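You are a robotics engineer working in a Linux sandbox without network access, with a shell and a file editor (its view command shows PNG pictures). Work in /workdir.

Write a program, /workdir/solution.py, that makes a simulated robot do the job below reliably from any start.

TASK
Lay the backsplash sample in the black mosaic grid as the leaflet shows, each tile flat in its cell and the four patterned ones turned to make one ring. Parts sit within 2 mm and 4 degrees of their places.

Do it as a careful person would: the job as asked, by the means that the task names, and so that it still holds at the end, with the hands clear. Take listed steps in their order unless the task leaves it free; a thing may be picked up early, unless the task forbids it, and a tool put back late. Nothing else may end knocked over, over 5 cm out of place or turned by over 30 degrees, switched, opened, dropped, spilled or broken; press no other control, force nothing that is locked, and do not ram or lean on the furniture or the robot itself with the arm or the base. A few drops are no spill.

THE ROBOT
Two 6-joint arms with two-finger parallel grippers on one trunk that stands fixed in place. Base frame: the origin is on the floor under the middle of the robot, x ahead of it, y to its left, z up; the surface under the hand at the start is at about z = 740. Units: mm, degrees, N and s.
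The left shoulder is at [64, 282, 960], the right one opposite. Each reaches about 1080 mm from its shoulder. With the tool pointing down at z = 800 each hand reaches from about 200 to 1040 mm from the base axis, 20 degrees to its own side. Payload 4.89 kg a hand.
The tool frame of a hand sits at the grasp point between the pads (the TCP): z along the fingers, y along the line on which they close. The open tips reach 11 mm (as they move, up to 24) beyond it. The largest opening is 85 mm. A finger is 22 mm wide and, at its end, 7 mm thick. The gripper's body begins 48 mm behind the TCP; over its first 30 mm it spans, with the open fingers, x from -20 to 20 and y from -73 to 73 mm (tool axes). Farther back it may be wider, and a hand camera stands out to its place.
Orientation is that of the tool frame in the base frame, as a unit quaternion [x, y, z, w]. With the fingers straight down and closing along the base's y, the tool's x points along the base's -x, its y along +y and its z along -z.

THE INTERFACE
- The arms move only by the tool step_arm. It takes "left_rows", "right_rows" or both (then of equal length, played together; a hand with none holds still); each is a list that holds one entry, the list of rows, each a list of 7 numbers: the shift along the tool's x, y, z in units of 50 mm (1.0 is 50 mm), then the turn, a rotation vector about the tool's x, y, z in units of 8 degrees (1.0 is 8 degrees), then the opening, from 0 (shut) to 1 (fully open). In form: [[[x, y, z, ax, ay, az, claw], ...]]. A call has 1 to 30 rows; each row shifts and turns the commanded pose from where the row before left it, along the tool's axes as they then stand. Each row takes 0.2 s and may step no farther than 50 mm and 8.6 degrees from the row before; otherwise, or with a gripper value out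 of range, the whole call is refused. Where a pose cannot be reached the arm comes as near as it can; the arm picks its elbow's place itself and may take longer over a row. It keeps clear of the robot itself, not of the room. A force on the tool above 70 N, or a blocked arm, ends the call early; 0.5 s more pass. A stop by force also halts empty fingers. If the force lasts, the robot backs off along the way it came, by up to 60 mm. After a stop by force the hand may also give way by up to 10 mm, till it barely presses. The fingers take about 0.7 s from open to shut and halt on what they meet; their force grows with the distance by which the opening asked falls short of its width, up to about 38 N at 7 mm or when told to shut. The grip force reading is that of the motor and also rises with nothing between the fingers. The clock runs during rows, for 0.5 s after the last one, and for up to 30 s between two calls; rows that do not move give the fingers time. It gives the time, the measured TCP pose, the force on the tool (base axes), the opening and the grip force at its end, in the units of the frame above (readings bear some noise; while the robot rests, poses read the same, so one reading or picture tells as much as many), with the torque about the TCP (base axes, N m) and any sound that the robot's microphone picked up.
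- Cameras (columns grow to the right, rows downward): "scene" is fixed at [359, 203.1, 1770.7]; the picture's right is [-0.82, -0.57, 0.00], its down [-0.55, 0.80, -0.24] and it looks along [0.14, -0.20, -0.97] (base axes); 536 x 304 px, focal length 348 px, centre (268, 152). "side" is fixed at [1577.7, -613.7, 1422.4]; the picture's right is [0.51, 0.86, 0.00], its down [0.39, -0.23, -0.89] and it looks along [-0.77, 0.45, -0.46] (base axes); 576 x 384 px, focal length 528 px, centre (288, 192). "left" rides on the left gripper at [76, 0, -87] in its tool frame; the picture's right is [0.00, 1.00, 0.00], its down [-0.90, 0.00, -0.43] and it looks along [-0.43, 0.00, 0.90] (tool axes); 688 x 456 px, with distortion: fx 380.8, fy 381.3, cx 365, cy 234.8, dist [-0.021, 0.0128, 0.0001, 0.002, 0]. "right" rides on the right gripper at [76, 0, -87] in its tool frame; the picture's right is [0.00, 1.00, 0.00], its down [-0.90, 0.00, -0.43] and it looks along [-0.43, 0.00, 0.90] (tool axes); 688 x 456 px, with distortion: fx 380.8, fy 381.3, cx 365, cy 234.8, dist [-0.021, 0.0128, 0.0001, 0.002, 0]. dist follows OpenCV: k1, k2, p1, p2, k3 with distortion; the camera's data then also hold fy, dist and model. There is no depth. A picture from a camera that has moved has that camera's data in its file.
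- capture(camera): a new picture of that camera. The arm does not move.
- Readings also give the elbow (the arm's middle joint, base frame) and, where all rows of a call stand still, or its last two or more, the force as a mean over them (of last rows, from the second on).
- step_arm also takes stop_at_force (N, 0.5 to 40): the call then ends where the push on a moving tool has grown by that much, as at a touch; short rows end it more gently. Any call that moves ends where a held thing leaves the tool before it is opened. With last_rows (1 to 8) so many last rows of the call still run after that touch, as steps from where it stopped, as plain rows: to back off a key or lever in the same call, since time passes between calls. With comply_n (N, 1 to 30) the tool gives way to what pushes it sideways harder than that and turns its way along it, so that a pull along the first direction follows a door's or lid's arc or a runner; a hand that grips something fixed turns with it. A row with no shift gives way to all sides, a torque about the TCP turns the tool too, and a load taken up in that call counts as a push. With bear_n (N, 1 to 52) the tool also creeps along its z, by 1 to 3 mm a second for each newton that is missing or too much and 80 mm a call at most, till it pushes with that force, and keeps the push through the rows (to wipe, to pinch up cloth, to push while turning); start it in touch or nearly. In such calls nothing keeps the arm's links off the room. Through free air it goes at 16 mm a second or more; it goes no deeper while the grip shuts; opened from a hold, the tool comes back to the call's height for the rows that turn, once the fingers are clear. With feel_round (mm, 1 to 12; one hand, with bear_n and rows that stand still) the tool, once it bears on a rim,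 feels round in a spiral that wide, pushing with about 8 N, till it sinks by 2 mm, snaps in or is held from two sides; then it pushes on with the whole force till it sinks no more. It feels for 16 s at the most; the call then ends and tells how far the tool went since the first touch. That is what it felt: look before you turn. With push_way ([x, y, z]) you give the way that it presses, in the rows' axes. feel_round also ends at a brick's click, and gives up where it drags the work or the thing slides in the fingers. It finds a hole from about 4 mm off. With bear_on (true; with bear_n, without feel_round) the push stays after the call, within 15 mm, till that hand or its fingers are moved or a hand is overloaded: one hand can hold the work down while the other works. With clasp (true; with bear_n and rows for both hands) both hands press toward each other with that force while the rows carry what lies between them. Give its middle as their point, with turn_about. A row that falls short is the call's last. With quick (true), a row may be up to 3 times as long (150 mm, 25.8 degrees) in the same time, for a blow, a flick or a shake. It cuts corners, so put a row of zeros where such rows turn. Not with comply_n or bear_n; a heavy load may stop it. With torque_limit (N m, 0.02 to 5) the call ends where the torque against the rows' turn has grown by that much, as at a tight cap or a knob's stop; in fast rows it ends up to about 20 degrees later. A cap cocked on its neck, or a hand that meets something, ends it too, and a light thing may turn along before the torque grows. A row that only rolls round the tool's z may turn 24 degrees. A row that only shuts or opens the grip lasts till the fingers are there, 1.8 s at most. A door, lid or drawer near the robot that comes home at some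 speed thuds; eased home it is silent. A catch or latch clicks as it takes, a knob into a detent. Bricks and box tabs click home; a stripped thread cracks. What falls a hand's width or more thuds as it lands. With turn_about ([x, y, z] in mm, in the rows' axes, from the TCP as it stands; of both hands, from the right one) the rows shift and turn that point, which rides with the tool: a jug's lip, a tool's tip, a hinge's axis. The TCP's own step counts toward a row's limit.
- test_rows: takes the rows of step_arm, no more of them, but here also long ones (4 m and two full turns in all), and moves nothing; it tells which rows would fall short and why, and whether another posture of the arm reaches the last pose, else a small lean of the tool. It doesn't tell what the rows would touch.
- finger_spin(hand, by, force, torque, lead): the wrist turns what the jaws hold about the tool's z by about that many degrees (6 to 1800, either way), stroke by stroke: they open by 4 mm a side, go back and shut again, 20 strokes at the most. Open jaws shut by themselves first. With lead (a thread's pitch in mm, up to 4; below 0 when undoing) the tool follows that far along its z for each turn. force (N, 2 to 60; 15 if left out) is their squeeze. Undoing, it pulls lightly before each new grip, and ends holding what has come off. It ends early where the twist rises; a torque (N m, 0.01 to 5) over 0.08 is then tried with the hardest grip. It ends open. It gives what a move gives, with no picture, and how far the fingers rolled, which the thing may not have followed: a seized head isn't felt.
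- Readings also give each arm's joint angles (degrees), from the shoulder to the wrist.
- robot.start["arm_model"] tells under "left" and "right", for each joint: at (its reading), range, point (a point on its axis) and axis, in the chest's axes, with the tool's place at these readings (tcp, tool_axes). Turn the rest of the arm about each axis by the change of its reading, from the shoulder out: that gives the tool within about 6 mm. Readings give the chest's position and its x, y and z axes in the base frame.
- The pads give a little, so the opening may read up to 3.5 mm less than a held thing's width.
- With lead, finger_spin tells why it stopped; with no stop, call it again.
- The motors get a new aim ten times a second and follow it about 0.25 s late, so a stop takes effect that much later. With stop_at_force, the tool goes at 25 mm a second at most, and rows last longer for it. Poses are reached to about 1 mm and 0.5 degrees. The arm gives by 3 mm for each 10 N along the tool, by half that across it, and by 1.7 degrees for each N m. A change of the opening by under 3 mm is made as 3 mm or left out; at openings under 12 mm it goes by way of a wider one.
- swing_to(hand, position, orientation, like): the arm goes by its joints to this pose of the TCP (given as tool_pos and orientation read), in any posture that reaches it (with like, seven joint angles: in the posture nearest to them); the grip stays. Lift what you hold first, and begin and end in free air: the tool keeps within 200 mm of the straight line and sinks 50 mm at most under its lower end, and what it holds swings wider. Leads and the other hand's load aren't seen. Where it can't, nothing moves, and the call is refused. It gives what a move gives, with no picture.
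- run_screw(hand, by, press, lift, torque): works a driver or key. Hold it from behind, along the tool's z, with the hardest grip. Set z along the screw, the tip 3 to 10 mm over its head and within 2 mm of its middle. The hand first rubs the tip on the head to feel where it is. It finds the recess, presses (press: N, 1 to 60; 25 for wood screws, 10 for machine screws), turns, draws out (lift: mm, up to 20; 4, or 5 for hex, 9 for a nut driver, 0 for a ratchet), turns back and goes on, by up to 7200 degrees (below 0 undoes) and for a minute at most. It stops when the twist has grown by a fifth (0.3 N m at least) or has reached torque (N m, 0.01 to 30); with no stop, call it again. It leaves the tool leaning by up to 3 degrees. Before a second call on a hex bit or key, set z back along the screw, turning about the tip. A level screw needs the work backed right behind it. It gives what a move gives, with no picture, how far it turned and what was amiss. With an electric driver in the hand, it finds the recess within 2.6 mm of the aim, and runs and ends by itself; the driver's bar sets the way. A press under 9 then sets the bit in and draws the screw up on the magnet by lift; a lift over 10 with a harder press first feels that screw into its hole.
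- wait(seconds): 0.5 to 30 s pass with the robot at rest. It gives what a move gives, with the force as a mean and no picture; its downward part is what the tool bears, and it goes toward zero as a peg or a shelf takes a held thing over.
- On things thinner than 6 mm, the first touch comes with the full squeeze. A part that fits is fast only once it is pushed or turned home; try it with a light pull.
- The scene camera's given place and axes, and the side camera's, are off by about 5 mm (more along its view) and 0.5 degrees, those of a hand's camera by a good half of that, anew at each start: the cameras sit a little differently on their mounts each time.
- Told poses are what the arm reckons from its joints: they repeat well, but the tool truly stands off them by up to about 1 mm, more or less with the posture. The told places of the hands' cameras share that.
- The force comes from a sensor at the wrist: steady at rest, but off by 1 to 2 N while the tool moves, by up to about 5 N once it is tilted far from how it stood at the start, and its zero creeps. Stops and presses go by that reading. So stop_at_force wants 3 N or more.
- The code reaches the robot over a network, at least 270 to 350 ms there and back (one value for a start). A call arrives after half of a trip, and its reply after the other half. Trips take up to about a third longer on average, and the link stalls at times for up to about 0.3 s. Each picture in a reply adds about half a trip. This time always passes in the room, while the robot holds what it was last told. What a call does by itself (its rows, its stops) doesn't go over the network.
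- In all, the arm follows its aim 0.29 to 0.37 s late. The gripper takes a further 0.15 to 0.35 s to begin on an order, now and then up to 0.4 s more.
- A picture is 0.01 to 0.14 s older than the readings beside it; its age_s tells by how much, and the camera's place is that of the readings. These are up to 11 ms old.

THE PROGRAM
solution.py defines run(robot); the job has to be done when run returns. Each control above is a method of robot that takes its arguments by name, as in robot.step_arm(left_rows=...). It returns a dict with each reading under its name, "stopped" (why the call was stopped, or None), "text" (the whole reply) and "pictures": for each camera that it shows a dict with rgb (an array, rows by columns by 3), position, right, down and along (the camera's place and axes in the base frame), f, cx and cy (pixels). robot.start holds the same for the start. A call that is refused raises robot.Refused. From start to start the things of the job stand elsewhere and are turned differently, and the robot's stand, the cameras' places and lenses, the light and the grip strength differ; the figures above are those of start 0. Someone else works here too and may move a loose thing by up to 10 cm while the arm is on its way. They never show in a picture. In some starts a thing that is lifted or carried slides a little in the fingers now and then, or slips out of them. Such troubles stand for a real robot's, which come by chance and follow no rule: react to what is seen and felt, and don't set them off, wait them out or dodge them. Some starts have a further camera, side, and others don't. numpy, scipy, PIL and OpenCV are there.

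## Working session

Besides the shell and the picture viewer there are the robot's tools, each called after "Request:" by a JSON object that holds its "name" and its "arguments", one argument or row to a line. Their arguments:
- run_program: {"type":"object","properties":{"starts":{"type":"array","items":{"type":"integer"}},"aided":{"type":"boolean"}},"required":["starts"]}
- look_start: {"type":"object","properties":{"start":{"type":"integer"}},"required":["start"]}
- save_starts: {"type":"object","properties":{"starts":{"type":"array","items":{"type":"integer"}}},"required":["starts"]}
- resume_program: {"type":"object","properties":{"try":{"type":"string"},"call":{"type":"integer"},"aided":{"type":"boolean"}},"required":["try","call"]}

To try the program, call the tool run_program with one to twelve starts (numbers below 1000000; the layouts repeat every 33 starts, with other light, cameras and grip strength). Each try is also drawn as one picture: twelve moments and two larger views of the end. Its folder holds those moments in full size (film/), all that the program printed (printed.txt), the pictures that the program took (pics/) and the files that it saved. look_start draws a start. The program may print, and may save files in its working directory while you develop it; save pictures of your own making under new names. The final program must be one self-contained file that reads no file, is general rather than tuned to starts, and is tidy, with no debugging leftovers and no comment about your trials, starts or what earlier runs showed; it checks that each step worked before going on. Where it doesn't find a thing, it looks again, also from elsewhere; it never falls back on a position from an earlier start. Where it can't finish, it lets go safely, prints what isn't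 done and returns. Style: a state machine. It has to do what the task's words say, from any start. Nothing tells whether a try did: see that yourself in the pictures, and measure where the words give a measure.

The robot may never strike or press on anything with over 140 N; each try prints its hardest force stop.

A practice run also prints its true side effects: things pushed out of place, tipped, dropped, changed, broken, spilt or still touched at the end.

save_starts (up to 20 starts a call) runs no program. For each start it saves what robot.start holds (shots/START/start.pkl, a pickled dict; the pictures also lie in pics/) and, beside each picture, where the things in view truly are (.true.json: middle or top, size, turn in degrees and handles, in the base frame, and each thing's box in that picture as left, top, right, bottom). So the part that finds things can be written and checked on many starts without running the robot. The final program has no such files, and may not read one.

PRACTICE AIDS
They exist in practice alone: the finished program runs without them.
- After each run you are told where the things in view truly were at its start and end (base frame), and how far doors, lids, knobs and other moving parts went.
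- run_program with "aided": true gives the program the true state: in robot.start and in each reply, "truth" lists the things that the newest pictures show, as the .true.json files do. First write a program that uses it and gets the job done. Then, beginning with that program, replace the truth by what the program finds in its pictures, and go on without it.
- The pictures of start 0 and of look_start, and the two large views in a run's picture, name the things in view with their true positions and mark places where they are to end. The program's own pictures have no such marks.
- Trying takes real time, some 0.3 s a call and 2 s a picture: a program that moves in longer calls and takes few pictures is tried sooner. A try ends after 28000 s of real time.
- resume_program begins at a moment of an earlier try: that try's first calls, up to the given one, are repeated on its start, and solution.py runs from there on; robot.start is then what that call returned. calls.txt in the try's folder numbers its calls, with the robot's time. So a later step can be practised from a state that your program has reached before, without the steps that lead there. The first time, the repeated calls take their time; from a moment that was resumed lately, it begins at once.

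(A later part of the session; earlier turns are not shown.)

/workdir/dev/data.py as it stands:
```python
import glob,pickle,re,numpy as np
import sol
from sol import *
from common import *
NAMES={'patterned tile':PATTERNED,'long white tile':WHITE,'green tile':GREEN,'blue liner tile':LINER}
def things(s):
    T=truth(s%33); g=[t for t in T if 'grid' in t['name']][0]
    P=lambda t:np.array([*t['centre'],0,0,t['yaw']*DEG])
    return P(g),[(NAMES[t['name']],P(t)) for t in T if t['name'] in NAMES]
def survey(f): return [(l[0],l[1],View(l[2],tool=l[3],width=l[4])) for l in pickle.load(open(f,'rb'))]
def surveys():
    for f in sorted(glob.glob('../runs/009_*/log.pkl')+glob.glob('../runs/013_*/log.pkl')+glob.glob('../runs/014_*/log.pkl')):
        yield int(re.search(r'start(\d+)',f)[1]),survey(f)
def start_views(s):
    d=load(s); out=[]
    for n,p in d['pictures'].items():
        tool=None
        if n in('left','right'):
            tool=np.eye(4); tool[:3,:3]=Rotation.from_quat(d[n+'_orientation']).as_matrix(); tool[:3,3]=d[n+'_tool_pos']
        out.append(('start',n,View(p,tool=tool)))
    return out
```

```bash
cd /workdir/dev; cat parts/30_find.py parts/40_room.py
```

```text
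def tile_contour(kind, eye):
    a, b, c = np.array(kind.size) / 2
    r = kind.rounding
    profile = [(r * np.cos(t) - r, s * (c - r + r * np.sin(t)))
               for s in (1, -1) for t in np.linspace(0, np.pi / 2, 7)]
    corners = [(a, b), (-a, b), (-a, -b), (a, -b), (a, b)]
    parts = []
    for start, end in zip(corners, corners[1:]):
        side = np.cross(unit(np.subtract([*end, 0], [*start, 0])), UP)
        step = min(2.5, np.linalg.norm(np.subtract(end, start)) / 12)
        parts.append(line_contour(start, end, step, r + 1.5, side, profile, eye))
    return tuple(np.vstack(p) for p in zip(*parts))


def colour_change(inner, outer):
    level = (inner + outer).mean(1, keepdims=True) / 2 + 10
    change = (outer - inner) / level
    light = change.mean(-1)
    tint = np.linalg.norm(change - light[..., None], axis=-1)
    return np.hypot(light / 0.12, tint / 0.05)


def fit_tile(views, kind, guess, sigma, slack, others=()):
    return fit_outline(views, lambda eye: tile_contour(kind, eye), colour_change, guess, sigma, slack, others)


def fit_grid(views, pose, slack, others=(), loose=1.0):
    sigma = [slack, slack, 0.4 * loose, 0.15 * DEG * loose, 0.15 * DEG * loose, slack / 150]
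    level = frame_of([pose[0], pose[1], GRID_Z, 0, 0, pose[5]])
    return fit_outline(views, grid_contour, dark_to_light, level, sigma, slack, others)


def solve_mount(fits):
    """The error of a hand camera's told place, from its pictures of one unmoved grid."""
    edges = [fit.edges[0] for fit in fits]
    x, y, _, _, _, yaw = fits[0].pose

    def misses(unknowns):
        for e in edges:
            e.view.remount(unknowns[:6])
        return np.concatenate([e.misses(frame_of(unknowns[6:])) for e in edges])

    mean = np.r_[np.zeros(6), x, y, GRID_Z, 0, 0, yaw]
    sigma = np.array([0.6, 0.6, 0.8, 0.002, 0.002, 0.002, 10, 10, 0.02, 1e-4, 1e-4, 0.1])
    solution = robust_solve(misses, mean, mean, sigma, 6.0)[0]
    solution = robust_solve(misses, solution, mean, sigma, 1.5, rounds=6)[0]
    return solution[:6], solution[6:], np.median(np.abs(misses(solution)))


def bench_colour(view, grid):
    """The colour of the bench round the grid in this picture, if enough of it shows."""
    ring = np.vstack([outline(grid, grid[5], GRID_SIZE[:2] + more) for more in (40, 80, 120)])
    ring = np.c_[ring, np.full(len(ring), TABLE_Z)]
    ring = ring[view.sees(ring)]
    if len(ring) < 300:
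        return None
    colours = view.sample(view.rgb, view.project(ring)[None])[0]
    tan = colours[:, 2] < 0.8 * colours[:, 0]
    return np.median(colours[tan], 0) if tan.mean() > 0.4 else None


def ramp(values, zero, one):
    return np.clip((values - zero) / (one - zero), 0, 1).astype(np.float32)


class Chart:
    """A picture redrawn as seen from straight above, true for things at height z."""

    def __init__(self, view, z, low, high, pitch, hidden=None, reach=1500.0):
        self.pitch, self.low = pitch, np.asarray(low, float)
        axes = [np.arange(a, b, pitch) for a, b in zip(low, high)]
        self.xy = np.stack(np.meshgrid(*axes, indexing="ij"), -1)
        points = np.dstack([self.xy, np.full(self.xy.shape[:2], z)])
        self.seen = view.sees(points, border=2) & (np.linalg.norm(points - view.eye, axis=-1) < reach)
        if hidden:
            self.seen &= ~hidden(view.eye, points)
        blur = max(0.5, 0.35 * pitch * view.focal[0] / (view.eye[2] - z))
        self.rgb = view.sample(cv2.GaussianBlur(view.rgb, (0, 0), blur), view.project(points))

    def shades(self, bench):
        """How much each spot looks like each colour, judged against the bench's."""
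        logs = np.log(self.rgb + 8) - np.log(bench + 8)
        greener, bluer = logs[..., 1] - logs[..., 0] - 0.14, logs[..., 2] - logs[..., 0] - 0.39
        light = logs.mean(-1)
        shades = {
            "white": ramp(np.hypot(2 * greener, bluer), 0.3, 0.15) * ramp(light, 0.05, 0.25),
            "green": ramp(np.minimum(greener - 0.55 * bluer, greener), 0.04, 0.16) * ramp(light, -1.0, -0.7),
            "blue": ramp(np.minimum(bluer - greener, bluer), 0.05, 0.22) * ramp(light, -1.2, -0.9),
            "yellow": ramp(bluer, -0.55, -0.9),
            "bench": ramp(np.hypot(2 * (greener + 0.14), bluer + 0.39), 0.26, 0.14) * ramp(light, -0.9, -0.6),
        }
        return {name: shade * self.seen for name, shade in shades.items()}

    def at(self, layer, xy):
        """A layer's values at these places; 0 off the chart."""
        cells = (np.asarray(xy) - self.low) / self.pitch
        return ndimage.map_coordinates(layer.astype(np.float32), np.moveaxis(cells, -1, 0), order=1)

    def match(self, layers, stencil, radius, period, step):
        """For each spot, the best score of a stencil laid on it, and its yaw."""
        half = np.arange(-int(radius / self.pitch), int(radius / self.pitch) + 1) * self.pitch
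        around = np.stack(np.meshgrid(half, half, indexing="ij"), -1)
        yaws = np.arange(0, period, step)
        scores = np.array([sum(cv2.filter2D(layers[name], -1, weights.astype(np.float32),
                                            borderType=cv2.BORDER_CONSTANT)
                               for name, weights in stencil(turned(around, -yaw)).items()) for yaw in yaws])
        return scores.max(0), yaws[scores.argmax(0)]


def evenly(weights):
    return weights / weights.sum()


def grid_stencil(xy):
    inside = -gap_to(xy, np.zeros(6), GRID_SIZE)
    rib = rib_distance(xy)
    frame = (inside > 2) & (inside < 14)
    lines = ramp(rib, 5, 1) * (inside > 18)
    light = ((rib > 7) & (inside > 18), (inside < -4) & (inside > -16))
    return {"light": (evenly(light[0]) + evenly(light[1]) - evenly(frame) - evenly(lines)) / 2}


def find_grid(view, low, high):
    """The most grid-like place in a picture: its score and pose."""
    chart = Chart(view, GRID_Z + GRID_FLOOR, low, high, 4.0)
    logs = np.log(chart.rgb.mean(-1) + 8)
    seen = chart.seen.astype(np.float32)
    around = cv2.GaussianBlur(logs * seen, (0, 0), 3) / (cv2.GaussianBlur(seen, (0, 0), 3) + 1e-3)
    light = np.clip((logs - around) / 0.15, -1, 1) * seen
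    scores, yaws = chart.match({"light": light}, grid_stencil, 204, np.pi, 2.5 * DEG)
    best = np.unravel_index(scores.argmax(), scores.shape)
    return scores[best], np.array([*chart.xy[best], GRID_Z, 0, 0, yaws[best]])


def tile_stencil(kind, xy):
    gap = gap_to(xy, np.zeros(6), kind.size)
    inside = ramp(gap, 1, -4)
    wide = 4.0 if kind is LINER else 0.0
    rim = evenly(ramp(gap - wide, 0, 5) * ramp(gap - wide, 11, 8))
    if kind is not PATTERNED:
        return {kind.colour: evenly(inside) - rim}
    radius = np.linalg.norm(xy + np.array(kind.size[:2]) / 2, axis=-1)
    arc = np.abs(radius - ARC_RADIUS) - ARC_WIDTH / 2
    white = evenly(inside * ramp(np.minimum(arc, radius - DOT_RADIUS), -1, 2))
    blue, yellow = evenly(inside * ramp(arc, 1, -2)), evenly(inside * ramp(radius - DOT_RADIUS, 1, -2))
    return {"white": 0.45 * white - 0.2 * blue - 0.3 * rim, "blue": 0.45 * blue - 0.3 * white - 0.3 * rim,
            "yellow": 0.2 * yellow}


def lying(kind, xy, yaw):
    """The pose of a tile that lies on the bench."""
    return np.array([xy[0], xy[1], TABLE_Z + kind.size[2] / 2, 0, 0, yaw])


def spot_tiles(chart, shades, kinds=KINDS, least=0.55):
    """Rough places of the tiles in a chart, the clearest first: score, kind and pose."""
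    found = []
    for kind in kinds:
        scores, yaws = chart.match(shades, lambda xy: tile_stencil(kind, xy), np.hypot(*kind.size[:2]) / 2 + 12,
                                   2 * np.pi / kind.turns, (5 if kind.size[0] > 60 else 7.5) * DEG)
        peaks = (scores > least) & (scores == ndimage.maximum_filter(scores, int(30 / chart.pitch)))
        found += [(score, kind, lying(kind, xy, yaw))
                  for score, xy, yaw in zip(scores[peaks], chart.xy[peaks], yaws[peaks])]
    kept = []
    for score, kind, pose in sorted(found, key=lambda f: -f[0]):
        core = outline(pose, pose[5], np.array(kind.size[:2]) / 2)
        if all(gap_to(core, other, k.size).min() > 0 for _, k, other in kept):
            kept.append((score, kind, pose))
    return kept


# ------------------------------------------------------------------ the room

AREA_LOW, AREA_HIGH = np.array([170.0, -700.0]), np.array([1370.0, 700.0])


def stereo_points(first, *others):
    """Points of whatever shows edges in neighbouring pictures, by a sweep in depth."""
    height, width = first.grey.shape
    pixels = np.stack(np.meshgrid(np.arange(width), np.arange(height)), -1).astype(float)
    rays = first.rays(pixels.reshape(-1, 2)).reshape(height, width, 3)
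    free = first.sees(first.eye + 300 * rays, border=6)

    def detail(view):
        smooth = cv2.GaussianBlur(view.grey, (0, 0), 0.8)
        return np.log(smooth + 20) - cv2.GaussianBlur(np.log(smooth + 20), (0, 0), 3.0)

    def window(image):
        return cv2.blur(image, (9, 9))

    own = detail(first)
    power = window(own * own)
    theirs = [np.dstack([detail(view), free]).astype(np.float32) for view in others]
    nearness = np.linspace(1 / 170, 1 / 3000, 200)
    coarse = rays[::4, ::4]
    spots = (pixels / 4).astype(np.float32)
    scores = np.empty((len(nearness), height, width), np.float16)
    for k, near in enumerate(nearness):
        score = np.ones_like(own)
        for view, image in zip(others, theirs):
            where = first.sample(view.project(first.eye + coarse / near).astype(np.float32), spots)
            warped = cv2.remap(image, where, None, cv2.INTER_LINEAR)
            other, seen = cv2.split(warped)
            match = 2 * window(own * other) / (power + window(other * other) + 1e-5)
            score = np.minimum(score, np.where(seen > 0.99, match, 0.8))
        scores[k] = score
    best = scores.argmax(0)
    rows, cols = np.nonzero(free & (power > 0.025 ** 2) & (scores.max(0) > 0.62))
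    curves, best = scores[:, rows, cols].astype(np.float32), np.clip(best[rows, cols], 1, len(nearness) - 2)
    away = np.abs(np.arange(len(nearness))[:, None] - best) > 4
    single = np.where(away, curves, -1).max(0) < curves.max(0) - 0.04
    before, top, after = (curves[best + k, np.arange(len(best))] for k in (-1, 0, 1))
    step = best + np.clip(0.5 * (before - after) / np.minimum(before - 2 * top + after, -1e-3), -0.5, 0.5)
    near = np.interp(step, np.arange(len(nearness)), nearness)
    return (first.eye + rays[rows, cols] / near[:, None])[single]


def before_plain_bench(view, points):
    """Which points would stand where a picture shows nothing but bench."""
    logs = np.log(cv2.GaussianBlur(view.rgb, (0, 0), 1.0) + 8) - np.log(view.bench + 8)
    tan = np.hypot(2 * (logs[..., 1] - logs[..., 0]), logs[..., 2] - logs[..., 0]) < 0.16
    plain = ndimage.binary_erosion(tan & (logs.mean(-1) > -0.7), np.ones((7, 7)))
    found = view.sees(points)
    found[found] = plain[tuple(np.round(view.project(points[found])).astype(int).T[::-1])]
    return found


def trusted_points(clouds, views):
    """The stations' points that no picture belies and that are dense or seen from two stations."""
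    low, high = np.r_[AREA_LOW, TABLE_Z + 26], np.r_[AREA_HIGH, TABLE_Z + 386]
    clouds = [cloud[((cloud > low) & (cloud < high)).all(1)] for cloud in clouds]
    for view in views:
        clouds = [cloud[~before_plain_bench(view, cloud)] for cloud in clouds]
    counts = np.array([np.histogramdd(cloud, np.round((high - low) / 10).astype(int), list(zip(low, high)))[0]
                       for cloud in clouds])

    def within(size):
        return ndimage.uniform_filter(counts, (1, size, size, size), mode="constant") * size ** 3

    trusted = ((within(3) > 5.5).sum(0) >= 2) | (within(5).max(0) > 320)
    points = np.vstack(clouds)
    return points[trusted[tuple(((points - low) / 10).astype(int).T)]]


class Room:
    """What stands on and about the bench, as a map of heights."""

    PITCH, LAYER = 5.0, 10.0

    def __init__(self, points, grid, tiles=()):
        points = points[gap_to(points[:, :2], grid, GRID_SIZE) > np.where(points[:, 2] < TABLE_Z + 55, 12, 4)]
        for pose, size in tiles:
            points = points[(gap_to(points[:, :2], pose, size) > 12) | (points[:, 2] > TABLE_Z + 55)]
        axes = [np.arange(a, b, self.PITCH) for a, b in zip(AREA_LOW, AREA_HIGH + 1)]
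        self.xy = np.stack(np.meshgrid(*axes, indexing="ij"), -1)
        top = np.zeros(self.xy.shape[:2])
        np.maximum.at(top, self.index(points), points[:, 2])
        top = ndimage.grey_closing(top, 7)
        parts = ndimage.label(ndimage.binary_opening(top > 0, np.ones((3, 3))))[0]
        large = (parts > 0) & (np.bincount(parts.ravel())[parts] >= 20)
        self.top = top * ndimage.binary_dilation(large, np.ones((3, 3)))
        solid = self.top[..., None] + self.LAYER / 2 >= TABLE_Z + self.LAYER * np.arange(56)
        solid[0, 0, 0] = True
        self.distance = ndimage.distance_transform_edt(~solid, (self.PITCH, self.PITCH, self.LAYER))
        self.inland = self.usable = np.zeros_like(top)

    def index(self, points):
        cells = np.round((points[..., :2] - AREA_LOW) / self.PITCH).astype(int)
        return tuple(np.moveaxis(np.clip(cells, 0, np.array(self.xy.shape[:2]) - 1), -1, 0))

    def room_round(self, points):
        """How far the points are from anything that stands there."""
        cells = (points - np.r_[AREA_LOW, TABLE_Z]) / (self.PITCH, self.PITCH, self.LAYER)
        return ndimage.map_coordinates(self.distance, np.moveaxis(cells, -1, 0), order=1, mode="nearest")

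    def hidden(self, eye, points):
        """Which points have something standing between them and the eye."""
        top, hidden = ndimage.grey_dilation(self.top, 3), False
        for z in np.arange(TABLE_Z + 55, min(top.max(), eye[2]), 12):
            share = (z - points[..., 2:]) / (eye[2] - points[..., 2:])
            hidden = hidden | (top[self.index(points + share * (eye - points))] >= z)
        return hidden | np.zeros(points.shape[:-1], bool)

    def map_bench(self, views, things):
        """Notes how far each spot lies inside the bench's top, and inside the part in use."""
        charts = [Chart(view, TABLE_Z, AREA_LOW, AREA_HIGH + 1, self.PITCH, self.hidden) for view in views]
        votes = sum(chart.shades(view.bench)["bench"] for chart, view in zip(charts, views))
        bench = votes > 0.5 * sum(chart.seen.astype(int) for chart in charts)
        for pose, size in things:
            bench |= gap_to(self.xy, pose, size) < 3
        bench = ndimage.binary_closing(ndimage.binary_opening(bench), iterations=4) & (self.top == 0)
        parts = ndimage.label(bench)[0]
        bench = parts == parts[self.index(things[0][0])]
        sides = ConvexHull(np.vstack([outline(pose, pose[5], size) for pose, size in things])).equations
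        in_use = (self.xy @ sides[:, :2].T + sides[:, 2]).max(-1) < 12
        self.inland = ndimage.distance_transform_edt(bench) * self.PITCH
        self.usable = ndimage.distance_transform_edt(bench & in_use) * self.PITCH
```

```bash
cd /workdir/dev; cat parts/45_world.py parts/50_arm.py
```

```text
@dataclass(eq=False)
class Tile:
    """A tile that is not yet in its cell."""
    kind: Kind
    pose: np.ndarray
    doubt: float
    barred: set = field(default_factory=set)     # ways of taking it that failed where it lies

    @property
    def stray(self):
        return self.pose[2] > TABLE_Z + self.kind.size[2] / 2 + 1.5

    def top(self, xy):
        """The height of its upper face over these places."""
        normal = frame_of(self.pose)[:3, 2]
        return self.pose[2] + (self.kind.size[2] / 2 - (xy - self.pose[:2]) @ normal[:2]) / normal[2]

    def put(self, pose, doubt):
        if np.linalg.norm(pose[:2] - self.pose[:2]) > 8:
            self.barred = set()
        self.pose, self.doubt = pose, doubt


class World:
    """What is known of the grid, the tiles and their surroundings."""

    def __init__(self, room, grid):
        self.room, self.grid = room, grid
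        self.tiles, self.filled = [], set()

    def cell(self, number, grid=None):
        """The frame of a tile that sits in this cell."""
        kind, x, y, yaw = PLAN[number]
        local = [x, y, GRID_FLOOR + kind.size[2] / 2, 0, 0, yaw]
        return frame_of(self.grid if grid is None else grid) @ frame_of(local)

    def empty(self, kind=None):
        return [n for n, cell in enumerate(PLAN) if n not in self.filled and kind in (None, cell[0])]

    def loose(self, kind):
        return [tile for tile in self.tiles if tile.kind is kind]

    def things(self, *but):
        """Pose and size of the grid and of the loose tiles."""
        return [(self.grid, GRID_SIZE)] + [(t.pose, t.kind.size) for t in self.tiles if t not in but]

    def solids(self, *but):
        """The tiles, loose or laid, as solids that hide things."""
        return ([box(frame_of(t.pose), t.kind.size) for t in self.tiles if t not in but]
                + [box(self.cell(n), PLAN[n][0].size) for n in self.filled if n not in but])

    def floor(self, xy, *but):
        """The height of whatever lies under these places."""
        height = np.maximum(self.room.top[self.room.index(xy)], TABLE_Z)
        local = turned(xy - self.grid[:2], -self.grid[5])
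        over = gap_to(xy, self.grid, GRID_SIZE)
        if over.min() < 0:
            relief = np.where(rib_distance(local) < RIB_FOOT, GRID_RIDGE, np.where(over > -13, GRID_PLATE, GRID_FLOOR))
            height = np.where(over < 0, GRID_Z + relief, height)
            for n in self.filled - set(but):
                kind, x, y, yaw = PLAN[n]
                height[gap_to(local, np.array([x, y, 0, 0, 0, yaw]), kind.size) < 0] = GRID_Z + GRID_FLOOR + kind.size[2]
        for tile in self.tiles:
            if tile not in but:
                height = np.maximum(height, tile.top(xy) * (gap_to(xy, tile.pose, tile.kind.size) < 0))
        return height

    def set_grid(self, pose):
        """Takes a new pose of the grid, which looks the same from either end; tells how far it moved."""
        turn = wrap(pose[5] - self.grid[5], np.pi)
        moved_by = np.linalg.norm(pose[:2] - self.grid[:2]) + 150 * abs(turn)
        self.grid = np.array([pose[0], pose[1], GRID_Z, 0, 0, self.grid[5] + turn])
        return moved_by

    def see_grid(self, view, others=(), search=True, loose=1.0):
        """Measures the grid in a picture, where it was or else round about; None if it doesn't show."""
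        others = [*others, *self.solids()]

        def clear(fit):
            return fit.support >= 60 and fit.share >= 0.7 and fit.spread[:2].max() < 0.4 * loose

        fit = fit_grid([view], self.grid, 3 + loose, others, loose)
        if not clear(fit) and search:
            before = self.grid
            self.set_grid(find_grid(view, before[:2] - 330, before[:2] + 330)[1])
            others = [*others[:len(others) - len(self.solids())], *self.solids()]
            fit = fit_grid([view], self.grid, 8 + loose, others, loose)
            self.grid = before
        if not clear(fit):
            return None
        self.set_grid(fit.pose)
        return fit

    def chart(self, view, z, reach):
        """A chart of just the part of the bench that a picture shows."""
        rough = Chart(view, z, AREA_LOW, AREA_HIGH, 20.0, reach=reach)
        xy = rough.xy[rough.seen]
        return Chart(view, z, xy.min(0) - 20, xy.max(0) + 20, 2.5, self.room.hidden, reach) if len(xy) else None

    def sightings(self, view, chart, shades):
        """The tiles that lie wholly in sight on the bench."""
        seen = []
        for score, kind, pose in spot_tiles(chart, shades):
            size = np.array(kind.size[:2])
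            rim = outline(pose, pose[5], size + 22)
            rim = rim[(chart.at(chart.seen, rim) > 0.5) & (gap_to(rim, self.grid, GRID_SIZE) > 0)]
            if (chart.at(chart.seen, outline(pose, pose[5], size + 2)).mean() < 0.93
                    or gap_to(pose[:2], self.grid, GRID_SIZE) < 0
                    or len(rim) < 15 or chart.at(shades["bench"], rim).mean() < 0.35):
                continue
            distance = np.linalg.norm(view.eye - pose[:3])
            others = [solid for solid in self.solids() if np.linalg.norm(solid[0][:2, 3] - pose[:2]) > 20]
            fit = fit_tile([view], kind, frame_of(pose), [4, 4, 0.01, 1e-4, 1e-4, 4 * DEG], 4, others)
            if fit.share > 0.5:
                seen.append(Tile(kind, lying(kind, fit.pose, fit.pose[5]), distance / 200))
            elif score > 0.85:
                seen.append(Tile(kind, pose, 2 + distance / 200))
        return seen

    def notice(self, view, reach=520.0):
        """Brings the loose tiles up to date with a picture; gives those that it showed."""
        chart = self.chart(view, TABLE_Z + 10, reach)
        if chart is None or view.bench is None:
            return []
        shades, shown = chart.shades(view.bench), []
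        for new in self.sightings(view, chart, shades):
            core = outline(new.pose, new.pose[5], np.array(new.kind.size[:2]) * 0.7)
            there = [t for t in self.tiles if t not in shown and not t.stray
                     and gap_to(core, t.pose, t.kind.size).min() < 0]
            old = next((t for t in there if t.kind is new.kind), None)
            self.tiles = [t for t in self.tiles if t not in there or t is old]
            if old is None:
                self.tiles.append(new)
            else:
                turn = wrap(new.pose[5] - old.pose[5], 2 * np.pi / old.kind.turns)
                new.pose[5] = old.pose[5] + turn
                off = np.linalg.norm(new.pose[:2] - old.pose[:2]) + 25 * abs(turn)
                if new.doubt < 1.3 * old.doubt or off > 2 * new.doubt + 2:
                    old.put(new.pose, new.doubt)
            shown.append(old or new)
        for tile in [t for t in self.tiles if t not in shown]:
            face = tile.pose[:2] + turned(patch(*[(-0.4 * s, 0.4 * s) for s in tile.kind.size[:2]], 4), tile.pose[5])
            if not tile.stray and chart.at(shades["bench"], face).mean() > 0.6:
                self.tiles.remove(tile)
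        return shown


# ------------------------------------------------------------------ the arms
#
# An aim is [x, y, z, lean x, lean y, yaw] of a TCP. The lean says which way and
# how far the fingers point off the vertical; the camera looks along the yaw.

DOWN = Rotation.from_euler("y", np.pi)
OPEN = 85.0
ROW_SHIFT, ROW_TURN, MOST_ROWS = 50.0, 8 * DEG, 30


class Trouble(Exception):
    """A step did not work out."""


def axes_of(aims):
    aims = np.asarray(aims, float)
    zero = np.zeros_like(aims[..., 0])
    lean = Rotation.from_rotvec(np.stack([aims[..., 4], -aims[..., 3], zero], -1))
    return (lean * Rotation.from_rotvec(np.stack([zero, zero, aims[..., 5]], -1)) * DOWN).as_matrix()


def tool_frame(aim):
    frame = np.eye(4)
    frame[:3, :3], frame[:3, 3] = axes_of(aim), aim[:3]
    return frame


def aim_of(frame):
    point = frame[:3, 2]
    lean = unit(point[:2]) * np.arctan2(np.hypot(*point[:2]), -point[2])
    upright = Rotation.from_rotvec([-lean[1], lean[0], 0]).as_matrix() @ frame[:3, :3]
    return np.r_[frame[:3, 3], lean, np.arctan2(-upright[1, 0], -upright[0, 0])]


def moved(aim, x=0.0, y=0.0, z=0.0):
    return np.asarray(aim, float) + [x, y, z, 0, 0, 0]


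def at_height(aim, z):
    return moved(aim, z=z - aim[2])


def between(aims, shift, turn):
    """The way through the aims, in steps no longer than these."""
    way = [aims[0]]
    for a, b in zip(aims, aims[1:]):
        count = max(np.linalg.norm(b[:3] - a[:3]) / shift,
                    (abs(b[5] - a[5]) + np.linalg.norm(b[3:5] - a[3:5])) / turn)
        way += list(np.linspace(a, b, int(np.ceil(count - 1e-6)) + 1)[1:])
    return np.array(way)


def hand_spheres(width):
    """Centres (tool frame) and radii of balls that hold the gripper and its camera."""
    half, tip = width / 2, tip_length(width)
    balls = [(0, 0, z, 42) for z in (-85, -115, -145, -175, -205, -240, -265)]
    balls += [(50, 0, -115, 24), (86, 0, -104, 33)]
    for s in (1, -1):
        balls += [(0, s * (half + 5), tip - 24, 16), (0, s * (half + 10), tip - 45, 20),
                  (0, s * min(half + 22, 54), -52, 22), (0, s * 42, -72, 24)]
    return np.array(balls, float)


class Arm:
    def __init__(self, robot, side, readings):
        self.robot, self.side, self.readings = robot, side, readings
        model = robot.start["arm_model"][side]
        point, axis = np.array(model["point"]), np.array(model["axis"])

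        def apart(p, joint):
            return np.linalg.norm(np.cross(p - point[joint], axis[joint]))

        self.base = point[0] + robot.start["chest position"]
        self.upper, self.fore = apart(point[3], 1), apart(point[4], 3)
        self.wrist, self.hand = apart(point[5], 6), apart(np.array(model["tcp"]), 5)
        across = np.cross(UP, np.cross(axis[1], UP))
        self.offsets = [(point[k] - point[0]) @ across for k in (1, 3, 5)]
        self.roll_range = model["range"][6][1] * DEG
        self.lens = np.linalg.inv(self.tool) @ camera_frame(robot.start["pictures"][side])
        self.mount, self.bench = np.zeros(6), None
        self.opening, self.parked = OPEN, False

    @property
    def tool(self):
        frame = np.eye(4)
        frame[:3, :3] = Rotation.from_quat(self.readings[self.side + "_orientation"]).as_matrix()
        frame[:3, 3] = self.readings[self.side + "_tool_pos"]
        return frame

    @property
    def aim(self):
        return self.unwound(aim_of(self.tool))

    @property
    def width(self):
        return self.readings[self.side + "_gripper_width"]

    @property
    def force(self):
        return np.array(self.readings[self.side + "_ft_force"], float)

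    def bearing(self, wrists):
        """The heading of the plane in which the arm stands to put its wrist there."""
        way = wrists - self.base
        reach = np.maximum(np.hypot(way[..., 0], way[..., 1]), abs(self.offsets[2]) + 1)
        return np.arctan2(way[..., 1], way[..., 0]) - np.arcsin(self.offsets[2] / reach)

    def unwound(self, aims):
        """The same aims, with the yaws that the last joint can take."""
        aims = np.array(aims, float)
        ahead = self.bearing(aims[..., :3] - self.hand * axes_of(aims)[..., 2])
        aims[..., 5] = ahead + wrap(aims[..., 5] - ahead)
        return aims

    def posture(self, aims, width):
        """For each aim: mm of reach to spare (below 0 if none), and balls that hold the arm."""
        axes = axes_of(aims)
        wrist = aims[:, :3] - self.hand * axes[:, :, 2]
        bearing = self.bearing(wrist)
        ahead = np.c_[heading(bearing), np.zeros(len(aims))]
        across = np.cross(UP, ahead)
        link = unit(np.cross(axes[:, :, 2], across))
        knuckle = wrist - self.wrist * link
        u, v = ((knuckle - self.base) * ahead).sum(1), knuckle[:, 2] - self.base[2]
        span = np.hypot(u, v)
        spare = np.minimum(self.upper + self.fore - span, span - 190)
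        roll = np.arctan2((np.cross(-axes[:, :, 0], link) * axes[:, :, 2]).sum(1),
                          -(axes[:, :, 0] * link).sum(1))
        roll += np.round((aims[:, 5] - bearing - roll) / (2 * np.pi)) * 2 * np.pi
        spare[np.abs(roll) > self.roll_range - 4 * DEG] = -100
        spare[np.abs((axes[:, :, 2] * across).sum(1)) > np.cos(25 * DEG)] = -100
        bend = np.clip((self.upper ** 2 + span ** 2 - self.fore ** 2) / (2 * self.upper * span), -1, 1)
        rise = np.arctan2(v, u) + np.arccos(bend)
        elbow = self.base + self.upper * (np.cos(rise)[:, None] * ahead + np.sin(rise)[:, None] * UP)
        end = knuckle - self.offsets[2] * across
        upper, fore = self.offsets[0] * across, self.offsets[1] * across
        capsules = [(self.base + upper, elbow + upper, 62, 9), (elbow + upper, elbow + fore, 68, 3),
                    (elbow + fore, end + fore, 48, 11), (end + fore - 0.15 * upper, knuckle, 50, 5),
                    (knuckle - 25 * link, wrist, 50, 4)]
        hand = hand_spheres(width)
        centres = [a + k * (b - a) for a, b, _, count in capsules for k in np.linspace(0, 1, count)]
        centres = np.concatenate([np.stack(centres, 1),
                                  aims[:, None, :3] + np.einsum("nij,kj->nki", axes, hand[:, :3])], 1)
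        radii = np.r_[[r for _, _, r, count in capsules for _ in range(count)], hand[:, 3]]
        return spare, centres, radii

    def rows(self, aims, step):
        way = between([self.aim, *aims], step, ROW_TURN)
        axes, rows = axes_of(way), []
        for k in range(1, len(way)):
            shift = (way[k, :3] - way[k - 1, :3]) @ axes[k - 1] / ROW_SHIFT
            turn = Rotation.from_matrix(axes[k - 1].T @ axes[k]).as_rotvec() / ROW_TURN
            rows.append([*map(float, shift), *map(float, turn), self.opening / OPEN])
        return rows

    def still(self, count):
        return [[0.0] * 6 + [self.opening / OPEN]] * count

    def play(self, rows, **options):
        """Plays rows; tells why they were stopped, if they were."""
        for k in range(0, len(rows), MOST_ROWS):
            reply = self.robot.step_arm(**{self.side + "_rows": [rows[k:k + MOST_ROWS]]}, **options)
            self.readings.update(reply)
            if reply["stopped"]:
                return reply["stopped"]
        return None

    def move(self, *aims, step=45.0, **options):
        return self.play(self.rows(aims, step) + self.still(1), **options)

    def grip(self, opening):
        self.opening = float(np.clip(opening, 0, OPEN))
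        return self.play(self.still(3))

    def look(self):
        picture = self.robot.capture(camera=self.side)["pictures"][self.side]
        tool = camera_frame(picture) @ np.linalg.inv(self.lens)
        return View(picture, self.mount, tool, self.width, self.bench)
```

```bash
cd /workdir/dev; cat parts/60_plan.py; cat t_plan.py mkworld.py
```

```text
# ------------------------------------------------------------------ planning

FINGER_HALF, FINGER_THICK = 11.0, 7.5
GRIP_DEPTH, LEAST_DEPTH = 7.0, 4.8
HOVER = 58.0            # of the TCP over a grasp, for a look at the tile
CARRY = 32.0            # of a carried tile over its seat in the grid
LOW_TOP = TABLE_Z + 36  # tiles and grid stay below this
AJAR = 72.0             # the opening of an empty hand on its way


@dataclass
class Grasp:
    arm: Arm
    tile: Tile
    key: tuple          # side, quarter turns against the tile, shift along the fingers' width
    aim: np.ndarray
    opening: float
    cost: float

    @property
    def held(self):
        """The tile in the tool's frame."""
        return np.linalg.inv(tool_frame(self.aim)) @ frame_of(self.tile.pose)


@dataclass
class Carry:
    """Take a tile to a cell or, if that is None, to a place on the bench."""
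    grasp: Grasp
    cell: int
    target: np.ndarray  # the tile's frame there


@dataclass
class Drag:
    """Slide a tile, or with None the grid, under the shut fingers."""
    arm: Arm
    tile: Tile
    key: tuple
    aim: np.ndarray     # where the fingers bear on it
    shift: np.ndarray


def shifted(pose, xy):
    return pose + np.r_[xy, 0, 0, 0, 0]


def touching(point, lean, yaw):
    """The aim at which the lowest part of the shut fingers is at this point."""
    aim = np.r_[point, lean, yaw]
    corners = np.array([(x, y, tip_length(0)) for x in (-11, 11) for y in (-7, 7)]) @ axes_of(aim).T
    aim[:3] -= evenly(np.exp(corners[:, 2].min() - corners[:, 2])) @ corners
    return aim


class Planner:
    def __init__(self, world, arms):
        self.world, self.arms = world, arms

    # -- what the arms can do

    def leeway(self, arm, aims, width, load=None):
        """For each aim the reach to spare and the arm's room; `load` is a kind and its held frame."""
        aims = np.asarray(aims, float)
        spare, centres, radii = arm.posture(aims, width)
        room = (self.world.room.room_round(centres) - radii).min(1)
        room = np.minimum(room, (centres[:, :, 2] - radii - LOW_TOP)[:, radii > 23].min(1) + 6)
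        if load:
            kind, held = load
            half = kind.size[1] / 2
            spots = apply(held, np.outer([-1, 0, 1], [kind.size[0] / 2 - half, 0, 0]))
            spots = aims[:, None, :3] + np.einsum("nij,kj->nki", axes_of(aims), spots)
            room = np.minimum(room, self.world.room.room_round(spots).min(1) - 1.3 * half)
        return spare - 10, room - 6

    def ease(self, arm, aims, width, rise, load=None):
        """How well the arm can come down on each aim; below 0 if it can't."""
        aims = arm.unwound(aims)
        column = np.concatenate([moved(aims, z=k * rise) for k in (0, 0.5, 1)])
        return np.minimum(*self.leeway(arm, column, width, load)).reshape(3, -1).min(0)

    def route(self, arm, goal, width, load=None):
        """Aims that lead the arm clear of everything to a goal, as short and low as may be."""
        start, goal = arm.aim, arm.unwound(goal)
        spare, room = self.leeway(arm, [start, goal], width, load)
        least_spare, least_room = min(spare.min(), 0) - 3, min(room.min() - 1, 12)

        def length(way):
            steps = np.diff([start, *way], axis=0)
            return np.linalg.norm(steps[:, :3] * [1, 1, 3 if load else 1], axis=1).sum()

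        ways = [[goal], [np.r_[start[:3], goal[3:]], goal], [np.r_[goal[:3], start[3:]], goal]]
        middle, low = (start + goal) / 2, max(start[2], goal[2])
        for z in {low, low + 50, low + 120, max(low, 1080), max(low, 1180)}:
            ways += [[at_height(start, z), goal], [at_height(goal, z), goal],
                     [at_height(start, z), at_height(goal, z), goal]]
            for x, y in itertools.product((-240, -120, -50, 0, 50, 120, 240), repeat=2):
                via = at_height(moved(middle, x, y), z)
                first, last = np.r_[via[:3], start[3:]], np.r_[via[:3], goal[3:]]
                ways += [[via, goal], [first, last, goal], [at_height(start, z), first, last, goal],
                         [first, last, at_height(goal, z), goal]]
        for way in sorted(ways, key=lambda way: round(length(way)) + 5 * len(way)):
            aims = between([start, *way], 15, 6 * DEG)
            spare, room = self.leeway(arm, aims, width, load)
            ends = np.minimum(np.arange(len(aims)), np.arange(len(aims))[::-1])
            if spare.min() >= least_spare and (room >= np.minimum(least_room + ends, max(least_room, 8))).all():
                yield way

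    def viewpoints(self, arm, point, distances, yaws=None):
        """Aims from which the hand's camera has a point in the middle of its picture, the best first."""
        bearing = arm.bearing(np.asarray(point))
        yaws = bearing + np.arange(-150, 151, 30) * DEG if yaws is None else yaws
        options = list(itertools.product(distances, yaws, np.array([0, 15, 30, 45, -15]) * DEG))
        aims = np.array([np.r_[point, lean * heading(bearing), yaw] for _, yaw, lean in options])
        axes = axes_of(aims)
        sight = axes @ [-np.sin(18 * DEG), 0, np.cos(18 * DEG)]
        distance = np.array([option[0] for option in options])
        aims[:, :3] -= distance[:, None] * sight + axes @ arm.lens[:3, 3]
        aims = arm.unwound(aims)
        spare, room = self.leeway(arm, aims, OPEN)
        eyes = np.asarray(point) - distance[:, None] * sight
        good = (spare > 15) & (room > 15) & (aims[:, 2] > LOW_TOP + 40) & (aims[:, 0] > 280)
        cost = distance * (1 + 1.5 * (1 + sight[:, 2])) + 15 * np.abs(aims[:, 5] - arm.aim[5]) + 60 * np.hypot(*aims[:, 3:5].T)
        return [aims[k] for k in np.argsort(cost)
                if good[k] and not self.world.room.hidden(eyes[k], np.array([point], float))[0]]

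    # -- taking a tile

    def bite(self, tile, quarter, along):
        """Where the fingers find room beside a tile: aim, opening and cost; None if they don't."""
        yaw, width = tile.pose[5] + quarter * 90 * DEG, tile.kind.size[1]
        middle = tile.pose[:2] + along * heading(yaw)
        top = tile.top(middle + np.outer([-1, 1], width / 2 * heading(yaw + 90 * DEG))).min()
        best = None
        for play in (6.0, 4.5, 3.2, 2.3):
            one = patch((-FINGER_HALF - 2, FINGER_HALF + 2), (width / 2, width / 2 + FINGER_THICK + play + min(play, 3)))
            under = self.world.floor(middle + turned(np.vstack([one, -one]), yaw), tile).max()
            tips = max(top - GRIP_DEPTH, under + 0.3)
            cost = 3 * (6 - play) + 0.5 * abs(along) + 12 * (tips - top + GRIP_DEPTH)
            if top - tips >= LEAST_DEPTH and (best is None or cost < best[2]):
                best = np.r_[middle, tips + tip_length(width), 0, 0, yaw], width + 2 * play, cost
            if tips == top - GRIP_DEPTH:
                break
        return best

    def grasps(self, tile, arms=None, margin=0.0):
        """The ways to take a tile, the best first."""
        arms = [arm for arm in arms or self.arms if np.linalg.norm(tile.pose[:2] - arm.base[:2]) < 950 - margin]
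        square = tile.kind.size[0] == tile.kind.size[1]
        found = []
        for quarter, along in itertools.product((0, 1) if square else (0,), (0, 7, -7) if square else (0, 12, -12, 22, -22)):
            bite = self.bite(tile, quarter, along) if arms else None
            for arm in arms if bite else ():
                aim, opening, cost = bite
                aims = arm.unwound([aim, aim + [0, 0, 0, 0, 0, np.pi]])
                ease = np.minimum(self.ease(arm, aims, opening, HOVER), self.ease(arm, moved(aims, z=HOVER), AJAR, 0))
                for half in (0, 1):
                    key = (arm.side, quarter + 2 * half, along * (1 - 2 * half))
                    if ease[half] >= margin and key not in tile.barred:
                        found.append(Grasp(arm, tile, key, aims[half], opening, cost + max(0, 30 - ease[half])))
        return sorted(found, key=lambda grasp: grasp.cost)

    def regrasp(self, grasp):
        """The same grasp on a tile that has been measured anew."""
        return next((g for g in self.grasps(grasp.tile, [grasp.arm], -4) if g.key == grasp.key), None)

    # -- laying it

    def seats(self, arm, kind, held, cell, grid=None):
        """The ways to hold a tile in a cell: the tile's frames, the aims and how easy each is."""
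        frames = [self.world.cell(cell, grid) @ frame_of([0, 0, 0, 0, 0, 2 * np.pi * k / kind.turns])
                  for k in range(kind.turns)]
        aims = arm.unwound([aim_of(frame @ np.linalg.inv(held)) for frame in frames])
        return frames, aims, self.ease(arm, aims, kind.size[1] + 10, CARRY + 15, (kind, held))

    def best_seat(self, arm, kind, held, cell, yaw):
        """The cost and the tile's frame of the best of them, for a hand that comes with this yaw."""
        frames, aims, ease = self.seats(arm, kind, held, cell)
        options = []
        for frame, aim, room in zip(frames, aims, ease):
            fingers = frame[:2, 3] + np.outer([-1, 1], (kind.size[1] / 2 + 6) * heading(aim[5] + 90 * DEG))
            crowded = self.world.floor(fingers).max() > GRID_Z + GRID_RIDGE + 1
            if room >= 0:
                options.append((max(0, 30 - room) + 3 * abs(aim[5] - yaw) + 8 * crowded, frame))
        return min(options, key=lambda option: option[0], default=None)

    def best_carry(self, grasps, cell):
        """The cost and the plan of the best way to bring a tile to a cell with one of these grasps."""
        best = (np.inf, None)
        for grasp in grasps:
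            if grasp.cost < best[0]:
                seat = self.best_seat(grasp.arm, grasp.tile.kind, grasp.held, cell, grasp.aim[5])
                cost = grasp.cost + seat[0] if seat else np.inf
                if cost < best[0]:
                    best = (cost, Carry(grasp, cell, seat[1]))
        return best

    def servers(self, cell, grid=None, margin=0.0):
        """The arms that can lay a tile in a cell."""
        kind = PLAN[cell][0]
        tool = np.r_[0, 0, kind.size[2] / 2 - GRIP_DEPTH + tip_length(kind.size[1]), 0, 0, 0]
        turns = (0, 90, 180, 270) if kind is PATTERNED else (0,)
        helds = [np.linalg.inv(tool_frame(tool + [0, 0, 0, 0, 0, turn * DEG])) for turn in turns]
        return [arm for arm in self.arms
                if any(self.seats(arm, kind, held, cell, grid)[2].max() >= margin for held in helds)]

    # -- making a tile available

    def gaps(self, points, things):
        return np.min([gap_to(points, pose, size) for pose, size in things], 0)

    def places(self, tile, near, avoid=(), gap=20.0):
        """Free poses for a tile on the bench, the nearest first."""
        room, things = self.world.room, self.world.things(tile) + list(avoid)
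        xy = room.xy[::2, ::2][room.usable[::2, ::2] > tile.kind.size[1] / 2 + 2]
        xy = xy[self.gaps(xy, things) > tile.kind.size[1] / 2 + gap]
        yaws = self.world.grid[5] + np.arange(0, 360, 30) * DEG
        for spot in xy[np.argsort(np.linalg.norm(xy - near[:2], axis=1))]:
            edges = spot + turned(outline((0, 0), 0, tile.kind.size, 12), yaws[:, None])
            free = (self.gaps(edges, things).min(1) > gap) & (room.usable[room.index(edges)].min(1) > 0)
            for yaw in sorted(yaws[free], key=lambda yaw: abs(wrap(yaw - near[5]))):
                yield lying(tile.kind, spot, yaw)

    def grasps_at(self, tile, pose, arms, margin):
        """The grasps that there would be on a tile if it lay at this pose."""
        there = Tile(tile.kind, pose, 0.0)
        tiles, self.world.tiles = self.world.tiles, [t for t in self.world.tiles if t is not tile]
        grasps = self.grasps(there, arms, margin)
        self.world.tiles = tiles
        return [grasp for grasp in grasps if grasp.cost < 32]

    def resting_place(self, arm, tile, held, takers, avoid=()):
        """A tile's frame on the bench, where this arm can put it and one of the takers can take it."""
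        for gap in (20.0, 14.0):
            for pose in self.places(tile, tile.pose, avoid, gap):
                if all(min(np.linalg.norm(pose[:2] - a.base[:2]) for a in group) < 905 for group in ([arm], takers)):
                    aim = aim_of(frame_of(pose) @ np.linalg.inv(held))
                    if (self.ease(arm, [aim], AJAR, HOVER, (tile.kind, held))[0] >= 5
                            and self.grasps_at(tile, pose, takers, 10)):
                        return frame_of(pose)
        return None

    def presses(self, tile):
        """The ways to put a fingertip on a tile, the best first: arm, key, aim."""
        found = []
        for arm in self.arms:
            outward = np.arctan2(*(tile.pose[:2] - arm.base[:2])[::-1])
            inward = turned(-heading(outward), -tile.pose[5])
            room = np.maximum(np.array(tile.kind.size[:2]) / 2 - 12, 0)
            options = list(itertools.product((0, 1), (0, 15, 28, 38, 46, 54), (0, 20, -20), (0, 90, -90, 160, -160)))
            aims = []
            for edge, lean, swing, turn in options:
                xy = tile.pose[:2] + turned(edge * room * np.clip(2 * inward, -1, 1), tile.pose[5])
                way = outward + swing * DEG
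                aims.append(touching(np.r_[xy, tile.top(xy)], lean * DEG * heading(way), way + turn * DEG))
            aims = arm.unwound(aims)
            for option, aim, ease in zip(options, aims, self.ease(arm, aims, 0, 35)):
                edge, lean, swing, turn = option
                if ease >= 0 and (arm.side, *option) not in tile.barred:
                    cost = lean + 25 * edge + abs(swing) / 4 + abs(turn) / 20 + max(0, 20 - ease)
                    found.append((cost, arm, (arm.side, *option), aim))
        return [option[1:] for option in sorted(found, key=lambda option: option[0])]

    def lanes(self, tile, takers, avoid):
        """Straight slides that end where a tile can be taken: the shift and the tiles in the way."""
        room, edge = self.world.room, outline(tile.pose, tile.pose[5], tile.kind.size, 8)
        steps, found = np.arange(0, 270, 10.0), []
        others = [t for t in self.world.tiles if t is not tile]
        for way in heading(np.arange(0, 360, 10) * DEG):
            swept = edge + steps[:, None, None] * way
            gaps = np.array([gap_to(swept, pose, size).min(1) for pose, size in self.world.things(tile)])
            tight = gaps < np.minimum(gaps[:, :1] - 1, 6)
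            standing = room.top[room.index(swept)]
            hemmed = ((standing > 0) & (standing < LOW_TOP + 15)).sum(1)
            inland = room.usable[room.index(swept.mean(1))]
            for k in range(2, len(steps)):
                if tight[0, k] or hemmed[k] > hemmed[0] or inland[k] < min(inland[0], 20):
                    break
                blockers = [t for t, close, gap in zip(others, tight[1:], gaps[1:]) if close[:k + 1].any()]
                pose = shifted(tile.pose, steps[k] * way)
                if len(blockers) > 2 or (avoid and self.gaps(swept[k], avoid).min() < 8):
                    continue
                tiles, self.world.tiles = self.world.tiles, [t for t in self.world.tiles if t not in blockers]
                good = self.grasps_at(tile, pose, takers, 12)
                self.world.tiles = tiles
                if good:
                    found.append((steps[k] * way, blockers))
                    break
        return sorted(found, key=lambda lane: 200 * len(lane[1]) + np.linalg.norm(lane[0]))

    def free_up(self, tile, takers, avoid=(), depth=2):
        """A move that helps to bring a tile out of the zones, to where one of the takers can take it."""
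        grasps = self.grasps(tile)
        for arm in self.arms:
            for grasp in [grasp for grasp in grasps if grasp.arm is arm][:2]:
                target = self.resting_place(arm, tile, grasp.held, takers, avoid)
                if target is not None:
                    return Carry(grasp, None, target)
        presses = self.presses(tile)
        for shift, blockers in self.lanes(tile, takers if grasps else self.arms, avoid)[:8] if presses else ():
            drag = next((Drag(arm, tile, key, aim, shift) for arm, key, aim in presses[:40]
                         if self.ease(arm, np.linspace(aim, moved(aim, *shift), 6), 0, 35).min() >= 0), None)
            if drag and not blockers:
                return drag
            if drag and depth:
                lane = [(shifted(tile.pose, share * shift), tile.kind.size) for share in np.linspace(0, 1, 9)]
                move = self.free_up(blockers[0], self.arms, [*avoid, *lane], depth - 1)
                if move:
                    return move
        return None

    # -- bringing the grid within reach

    def hook(self, shift):
        """A pull on the grid, by a rib of an empty cell."""
        way, options = unit(shift), []
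        for cell in self.world.empty():
            kind, frame = PLAN[cell][0], self.world.cell(cell)
            half = np.abs(way @ frame[:2, :2]) @ kind.size[:2] / 2
            xy = frame[:2, 3] + way * max(half - FINGER_HALF - 3, 0)
            ahead, aside = turned(xy - self.world.grid[:2], -np.arctan2(way[1], way[0]))
            across = half < FINGER_HALF + 1
            for arm, turn in itertools.product(self.arms, (90, -90) if across else (0, 180)):
                yaw = np.arctan2(way[1], way[0]) + turn * DEG
                aim = arm.unwound(touching(np.r_[xy, GRID_Z + GRID_FLOOR], (0, 0), yaw))
                ease = self.ease(arm, np.linspace(aim, moved(aim, *shift), 4), 0, HOVER).min()
                if ease >= 0:
                    cost = 3 * abs(aside) - ahead + 200 * (kind is LINER) + max(0, 40 - ease) + 3 * abs(aim[5] - arm.aim[5])
                    options.append((cost, Drag(arm, None, (), aim, shift)))
        return min(options, key=lambda option: option[0], default=(0, None))[1]

    def bring_grid(self):
        """A move that helps to bring every empty cell within an arm's reach."""
        world = self.world
        ways = heading(world.grid[5] + np.arange(4) * 90 * DEG)
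        cells = sorted(world.empty(), key=lambda cell: len(self.servers(cell)))
        for margin, distance, way in itertools.product((8, 0), np.arange(10, 171, 10), ways):
            there = shifted(world.grid, distance * way)
            edge = outline(there, there[5], GRID_SIZE[:2] + 10)
            if (world.room.inland[world.room.index(there)] < 60 or world.room.top[world.room.index(edge)].any()
                    or not all(self.servers(cell, there, margin) for cell in cells)):
                continue
            lane = [(shifted(world.grid, share * distance * way), GRID_SIZE) for share in (0.5, 1.1)]
            blockers = [t for t in world.tiles
                        if self.gaps(outline(t.pose, t.pose[5], t.kind.size), lane).min() < 8]
            move = self.free_up(blockers[0], self.arms, lane) if blockers else self.hook(distance * way)
            if move:
                return move
        return None

    def next_move(self, kind):
        """What to do next toward laying the tiles of this kind; None if there is no way."""
        world = self.world
        if not all(self.servers(cell) for cell in world.empty()):
            move = self.bring_grid()
            if move:
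                return move
        tiles, cells = world.loose(kind), [cell for cell in world.empty(kind) if self.servers(cell)]
        grasps = [self.grasps(tile) for tile in tiles]
        options = [[self.best_carry(own, cell) for cell in cells] for own in grasps]
        if not tiles or not cells:
            return None
        pairs = list(zip(*linear_sum_assignment([[min(cost, 1e4) for cost, _ in row] for row in options])))
        direct = [options[t][c] for t, c in pairs if options[t][c][1]]
        if direct:
            return min(direct, key=lambda option: option[0] + 100 * option[1].grasp.arm.parked)[1]
        takers = [arm for arm in self.arms if any(arm in self.servers(cell) for cell in cells)]
        for tile in sorted(tiles, key=lambda tile: tile.pose[0]):
            move = self.free_up(tile, takers)
            if move:
                return move
        return None


from data import *
import time,sys
class R: pass
def simulate(s,w,verbose=False):
    r=R(); r.start=load(s%33); rd=dict(r.start); arms=[Arm(r,x,rd) for x in ('left','right')]; P=Planner(w,arms)
    def setaim(a,aim):
        F=tool_frame(aim); rd[a.side+'_tool_pos']=F[:3,3]; rd[a.side+'_orientation']=Rotation.from_matrix(F[:3,:3]).as_quat()
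    def park(a): return np.array([330,520*np.sign(a.base[1]),1240,0,0,0.])
    for a in arms: setaim(a,park(a)); a.parked=True
    out=[];t0=time.time(); tmax=0
    def go(a,aim,width,load=None):
        for b in arms:
            if b is not a and not b.parked: go(b,park(b),AJAR); b.parked=True
        way=next(P.route(a,aim,width,load),None); a.parked=False
        if way is None: out.append('NOROUTE')
        elif load and max(x[2] for x in way)>aim[2]+30: out.append(f'high{max(x[2] for x in way):.0f}')
        setaim(a,aim)
    for it in range(60):
        if not w.empty(): break
        kind=PLAN[w.empty()[0]][0]; t=time.time(); m=P.next_move(kind); tmax=max(tmax,time.time()-t)
        if m is None: out.append(f'STUCK {kind.name} {[t.pose[:2].round().tolist() for t in w.loose(kind)]} cells {[len(P.servers(c)) for c in w.empty()]}'); break
        if isinstance(m,Drag):
            go(m.arm,moved(m.aim,z=35),0); setaim(m.arm,moved(m.aim,*m.shift,35))
            if m.tile: m.tile.pose=shifted(m.tile.pose,m.shift); out.append(f'drag({m.tile.kind.name[0]},{m.key[0][0]}{m.key[1:]},{np.linalg.norm(m.shift):.0f})')
            else: w.grid=shifted(w.grid,m.shift); out.append(f'GRID{m.shift.round()}')
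        else:
            g=m.grasp; go(g.arm,moved(g.aim,z=HOVER),AJAR); load_=(g.tile.kind,g.held); setaim(g.arm,moved(g.aim,z=CARRY+15))
            aim=aim_of(m.target@np.linalg.inv(g.held)); go(g.arm,at_height(aim,g.aim[2]+CARRY+15),48,load_)
            if m.cell is None: out.append(f'move({g.tile.kind.name[0]},{g.arm.side[0]})'); g.tile.pose=pose_of(m.target)
            else: w.tiles.remove(g.tile); w.filled.add(m.cell); out.append(g.arm.side[0]+(f'{g.key[2]}' if g.key[2] else ''))
    print(s,len(w.filled),f'{time.time()-t0:.0f}s max {tmax:.1f}',' '.join(out))
if __name__=='__main__':
  for f in sorted(glob.glob('cache/w*.pkl')):
    s=int(re.search(r'w(\d+)',f)[1])
    if len(sys.argv)>1 and str(s) not in sys.argv: continue
    w=pickle.load(open(f,'rb')); g,T=things(s)
    for t in w.tiles: t.kind=[k for k in KINDS if k==t.kind][0]
    extra=[t for t in w.tiles if not any(k is t.kind and np.linalg.norm(t.pose[:2]-q[:2])<20 for k,q in T)]
    w.tiles=[Tile(k,q,1) for k,q in T]+extra[:16-len(T)]
    simulate(s,w)
from data import *
import time,os
def make(s,V,verbose=True):
    g,T=things(s); t=time.time()
    W=[]
    for tag,side,v in V:
        v.bench=bench_colour(v if side=='scene' else [u for t_,sd,u in V if sd==side and t_=='high -9 0'][0],g)
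        if tag.startswith('high') and tag.endswith(' 0'): W.append(v)
    P=trusted_points(pickle.load(open(f'cache/st{s}.pkl','rb')),W); w=World(Room(P,g),g)
    def report():
        e=[min((np.linalg.norm(t.pose[:2]-q[:2]),abs(wrap(t.pose[5]-q[5],2*np.pi/k.turns))/DEG) for k,q in T if k is t.kind) for t in w.tiles]
        ok=np.array([x for x in e if x[0]<20]); return f'n {len(w.tiles)} matched {len(ok)} err {ok.max(0).round(1)} extra {[(t.kind.name[:4],*t.pose[:2].astype(int).tolist()) for t,x in zip(w.tiles,e) if x[0]>=20]}'
    for v in W: w.notice(v,1150)
    r=report()
    for tag,side,v in V:
        if tag.startswith('mid'): w.notice(v,700)
    if verbose: print(s,r,'|',report(),f'{time.time()-t:.0f}s')
    w.room=Room(P,g,w.things()[1:]); w.room.map_bench(W,w.things())
    return w
if __name__=='__main__':
  import sys
  for s,V in list(surveys())[int(sys.argv[1])::2]:
    pickle.dump(make(s,V),open(f'cache/w{s}.pkl','wb'))
```

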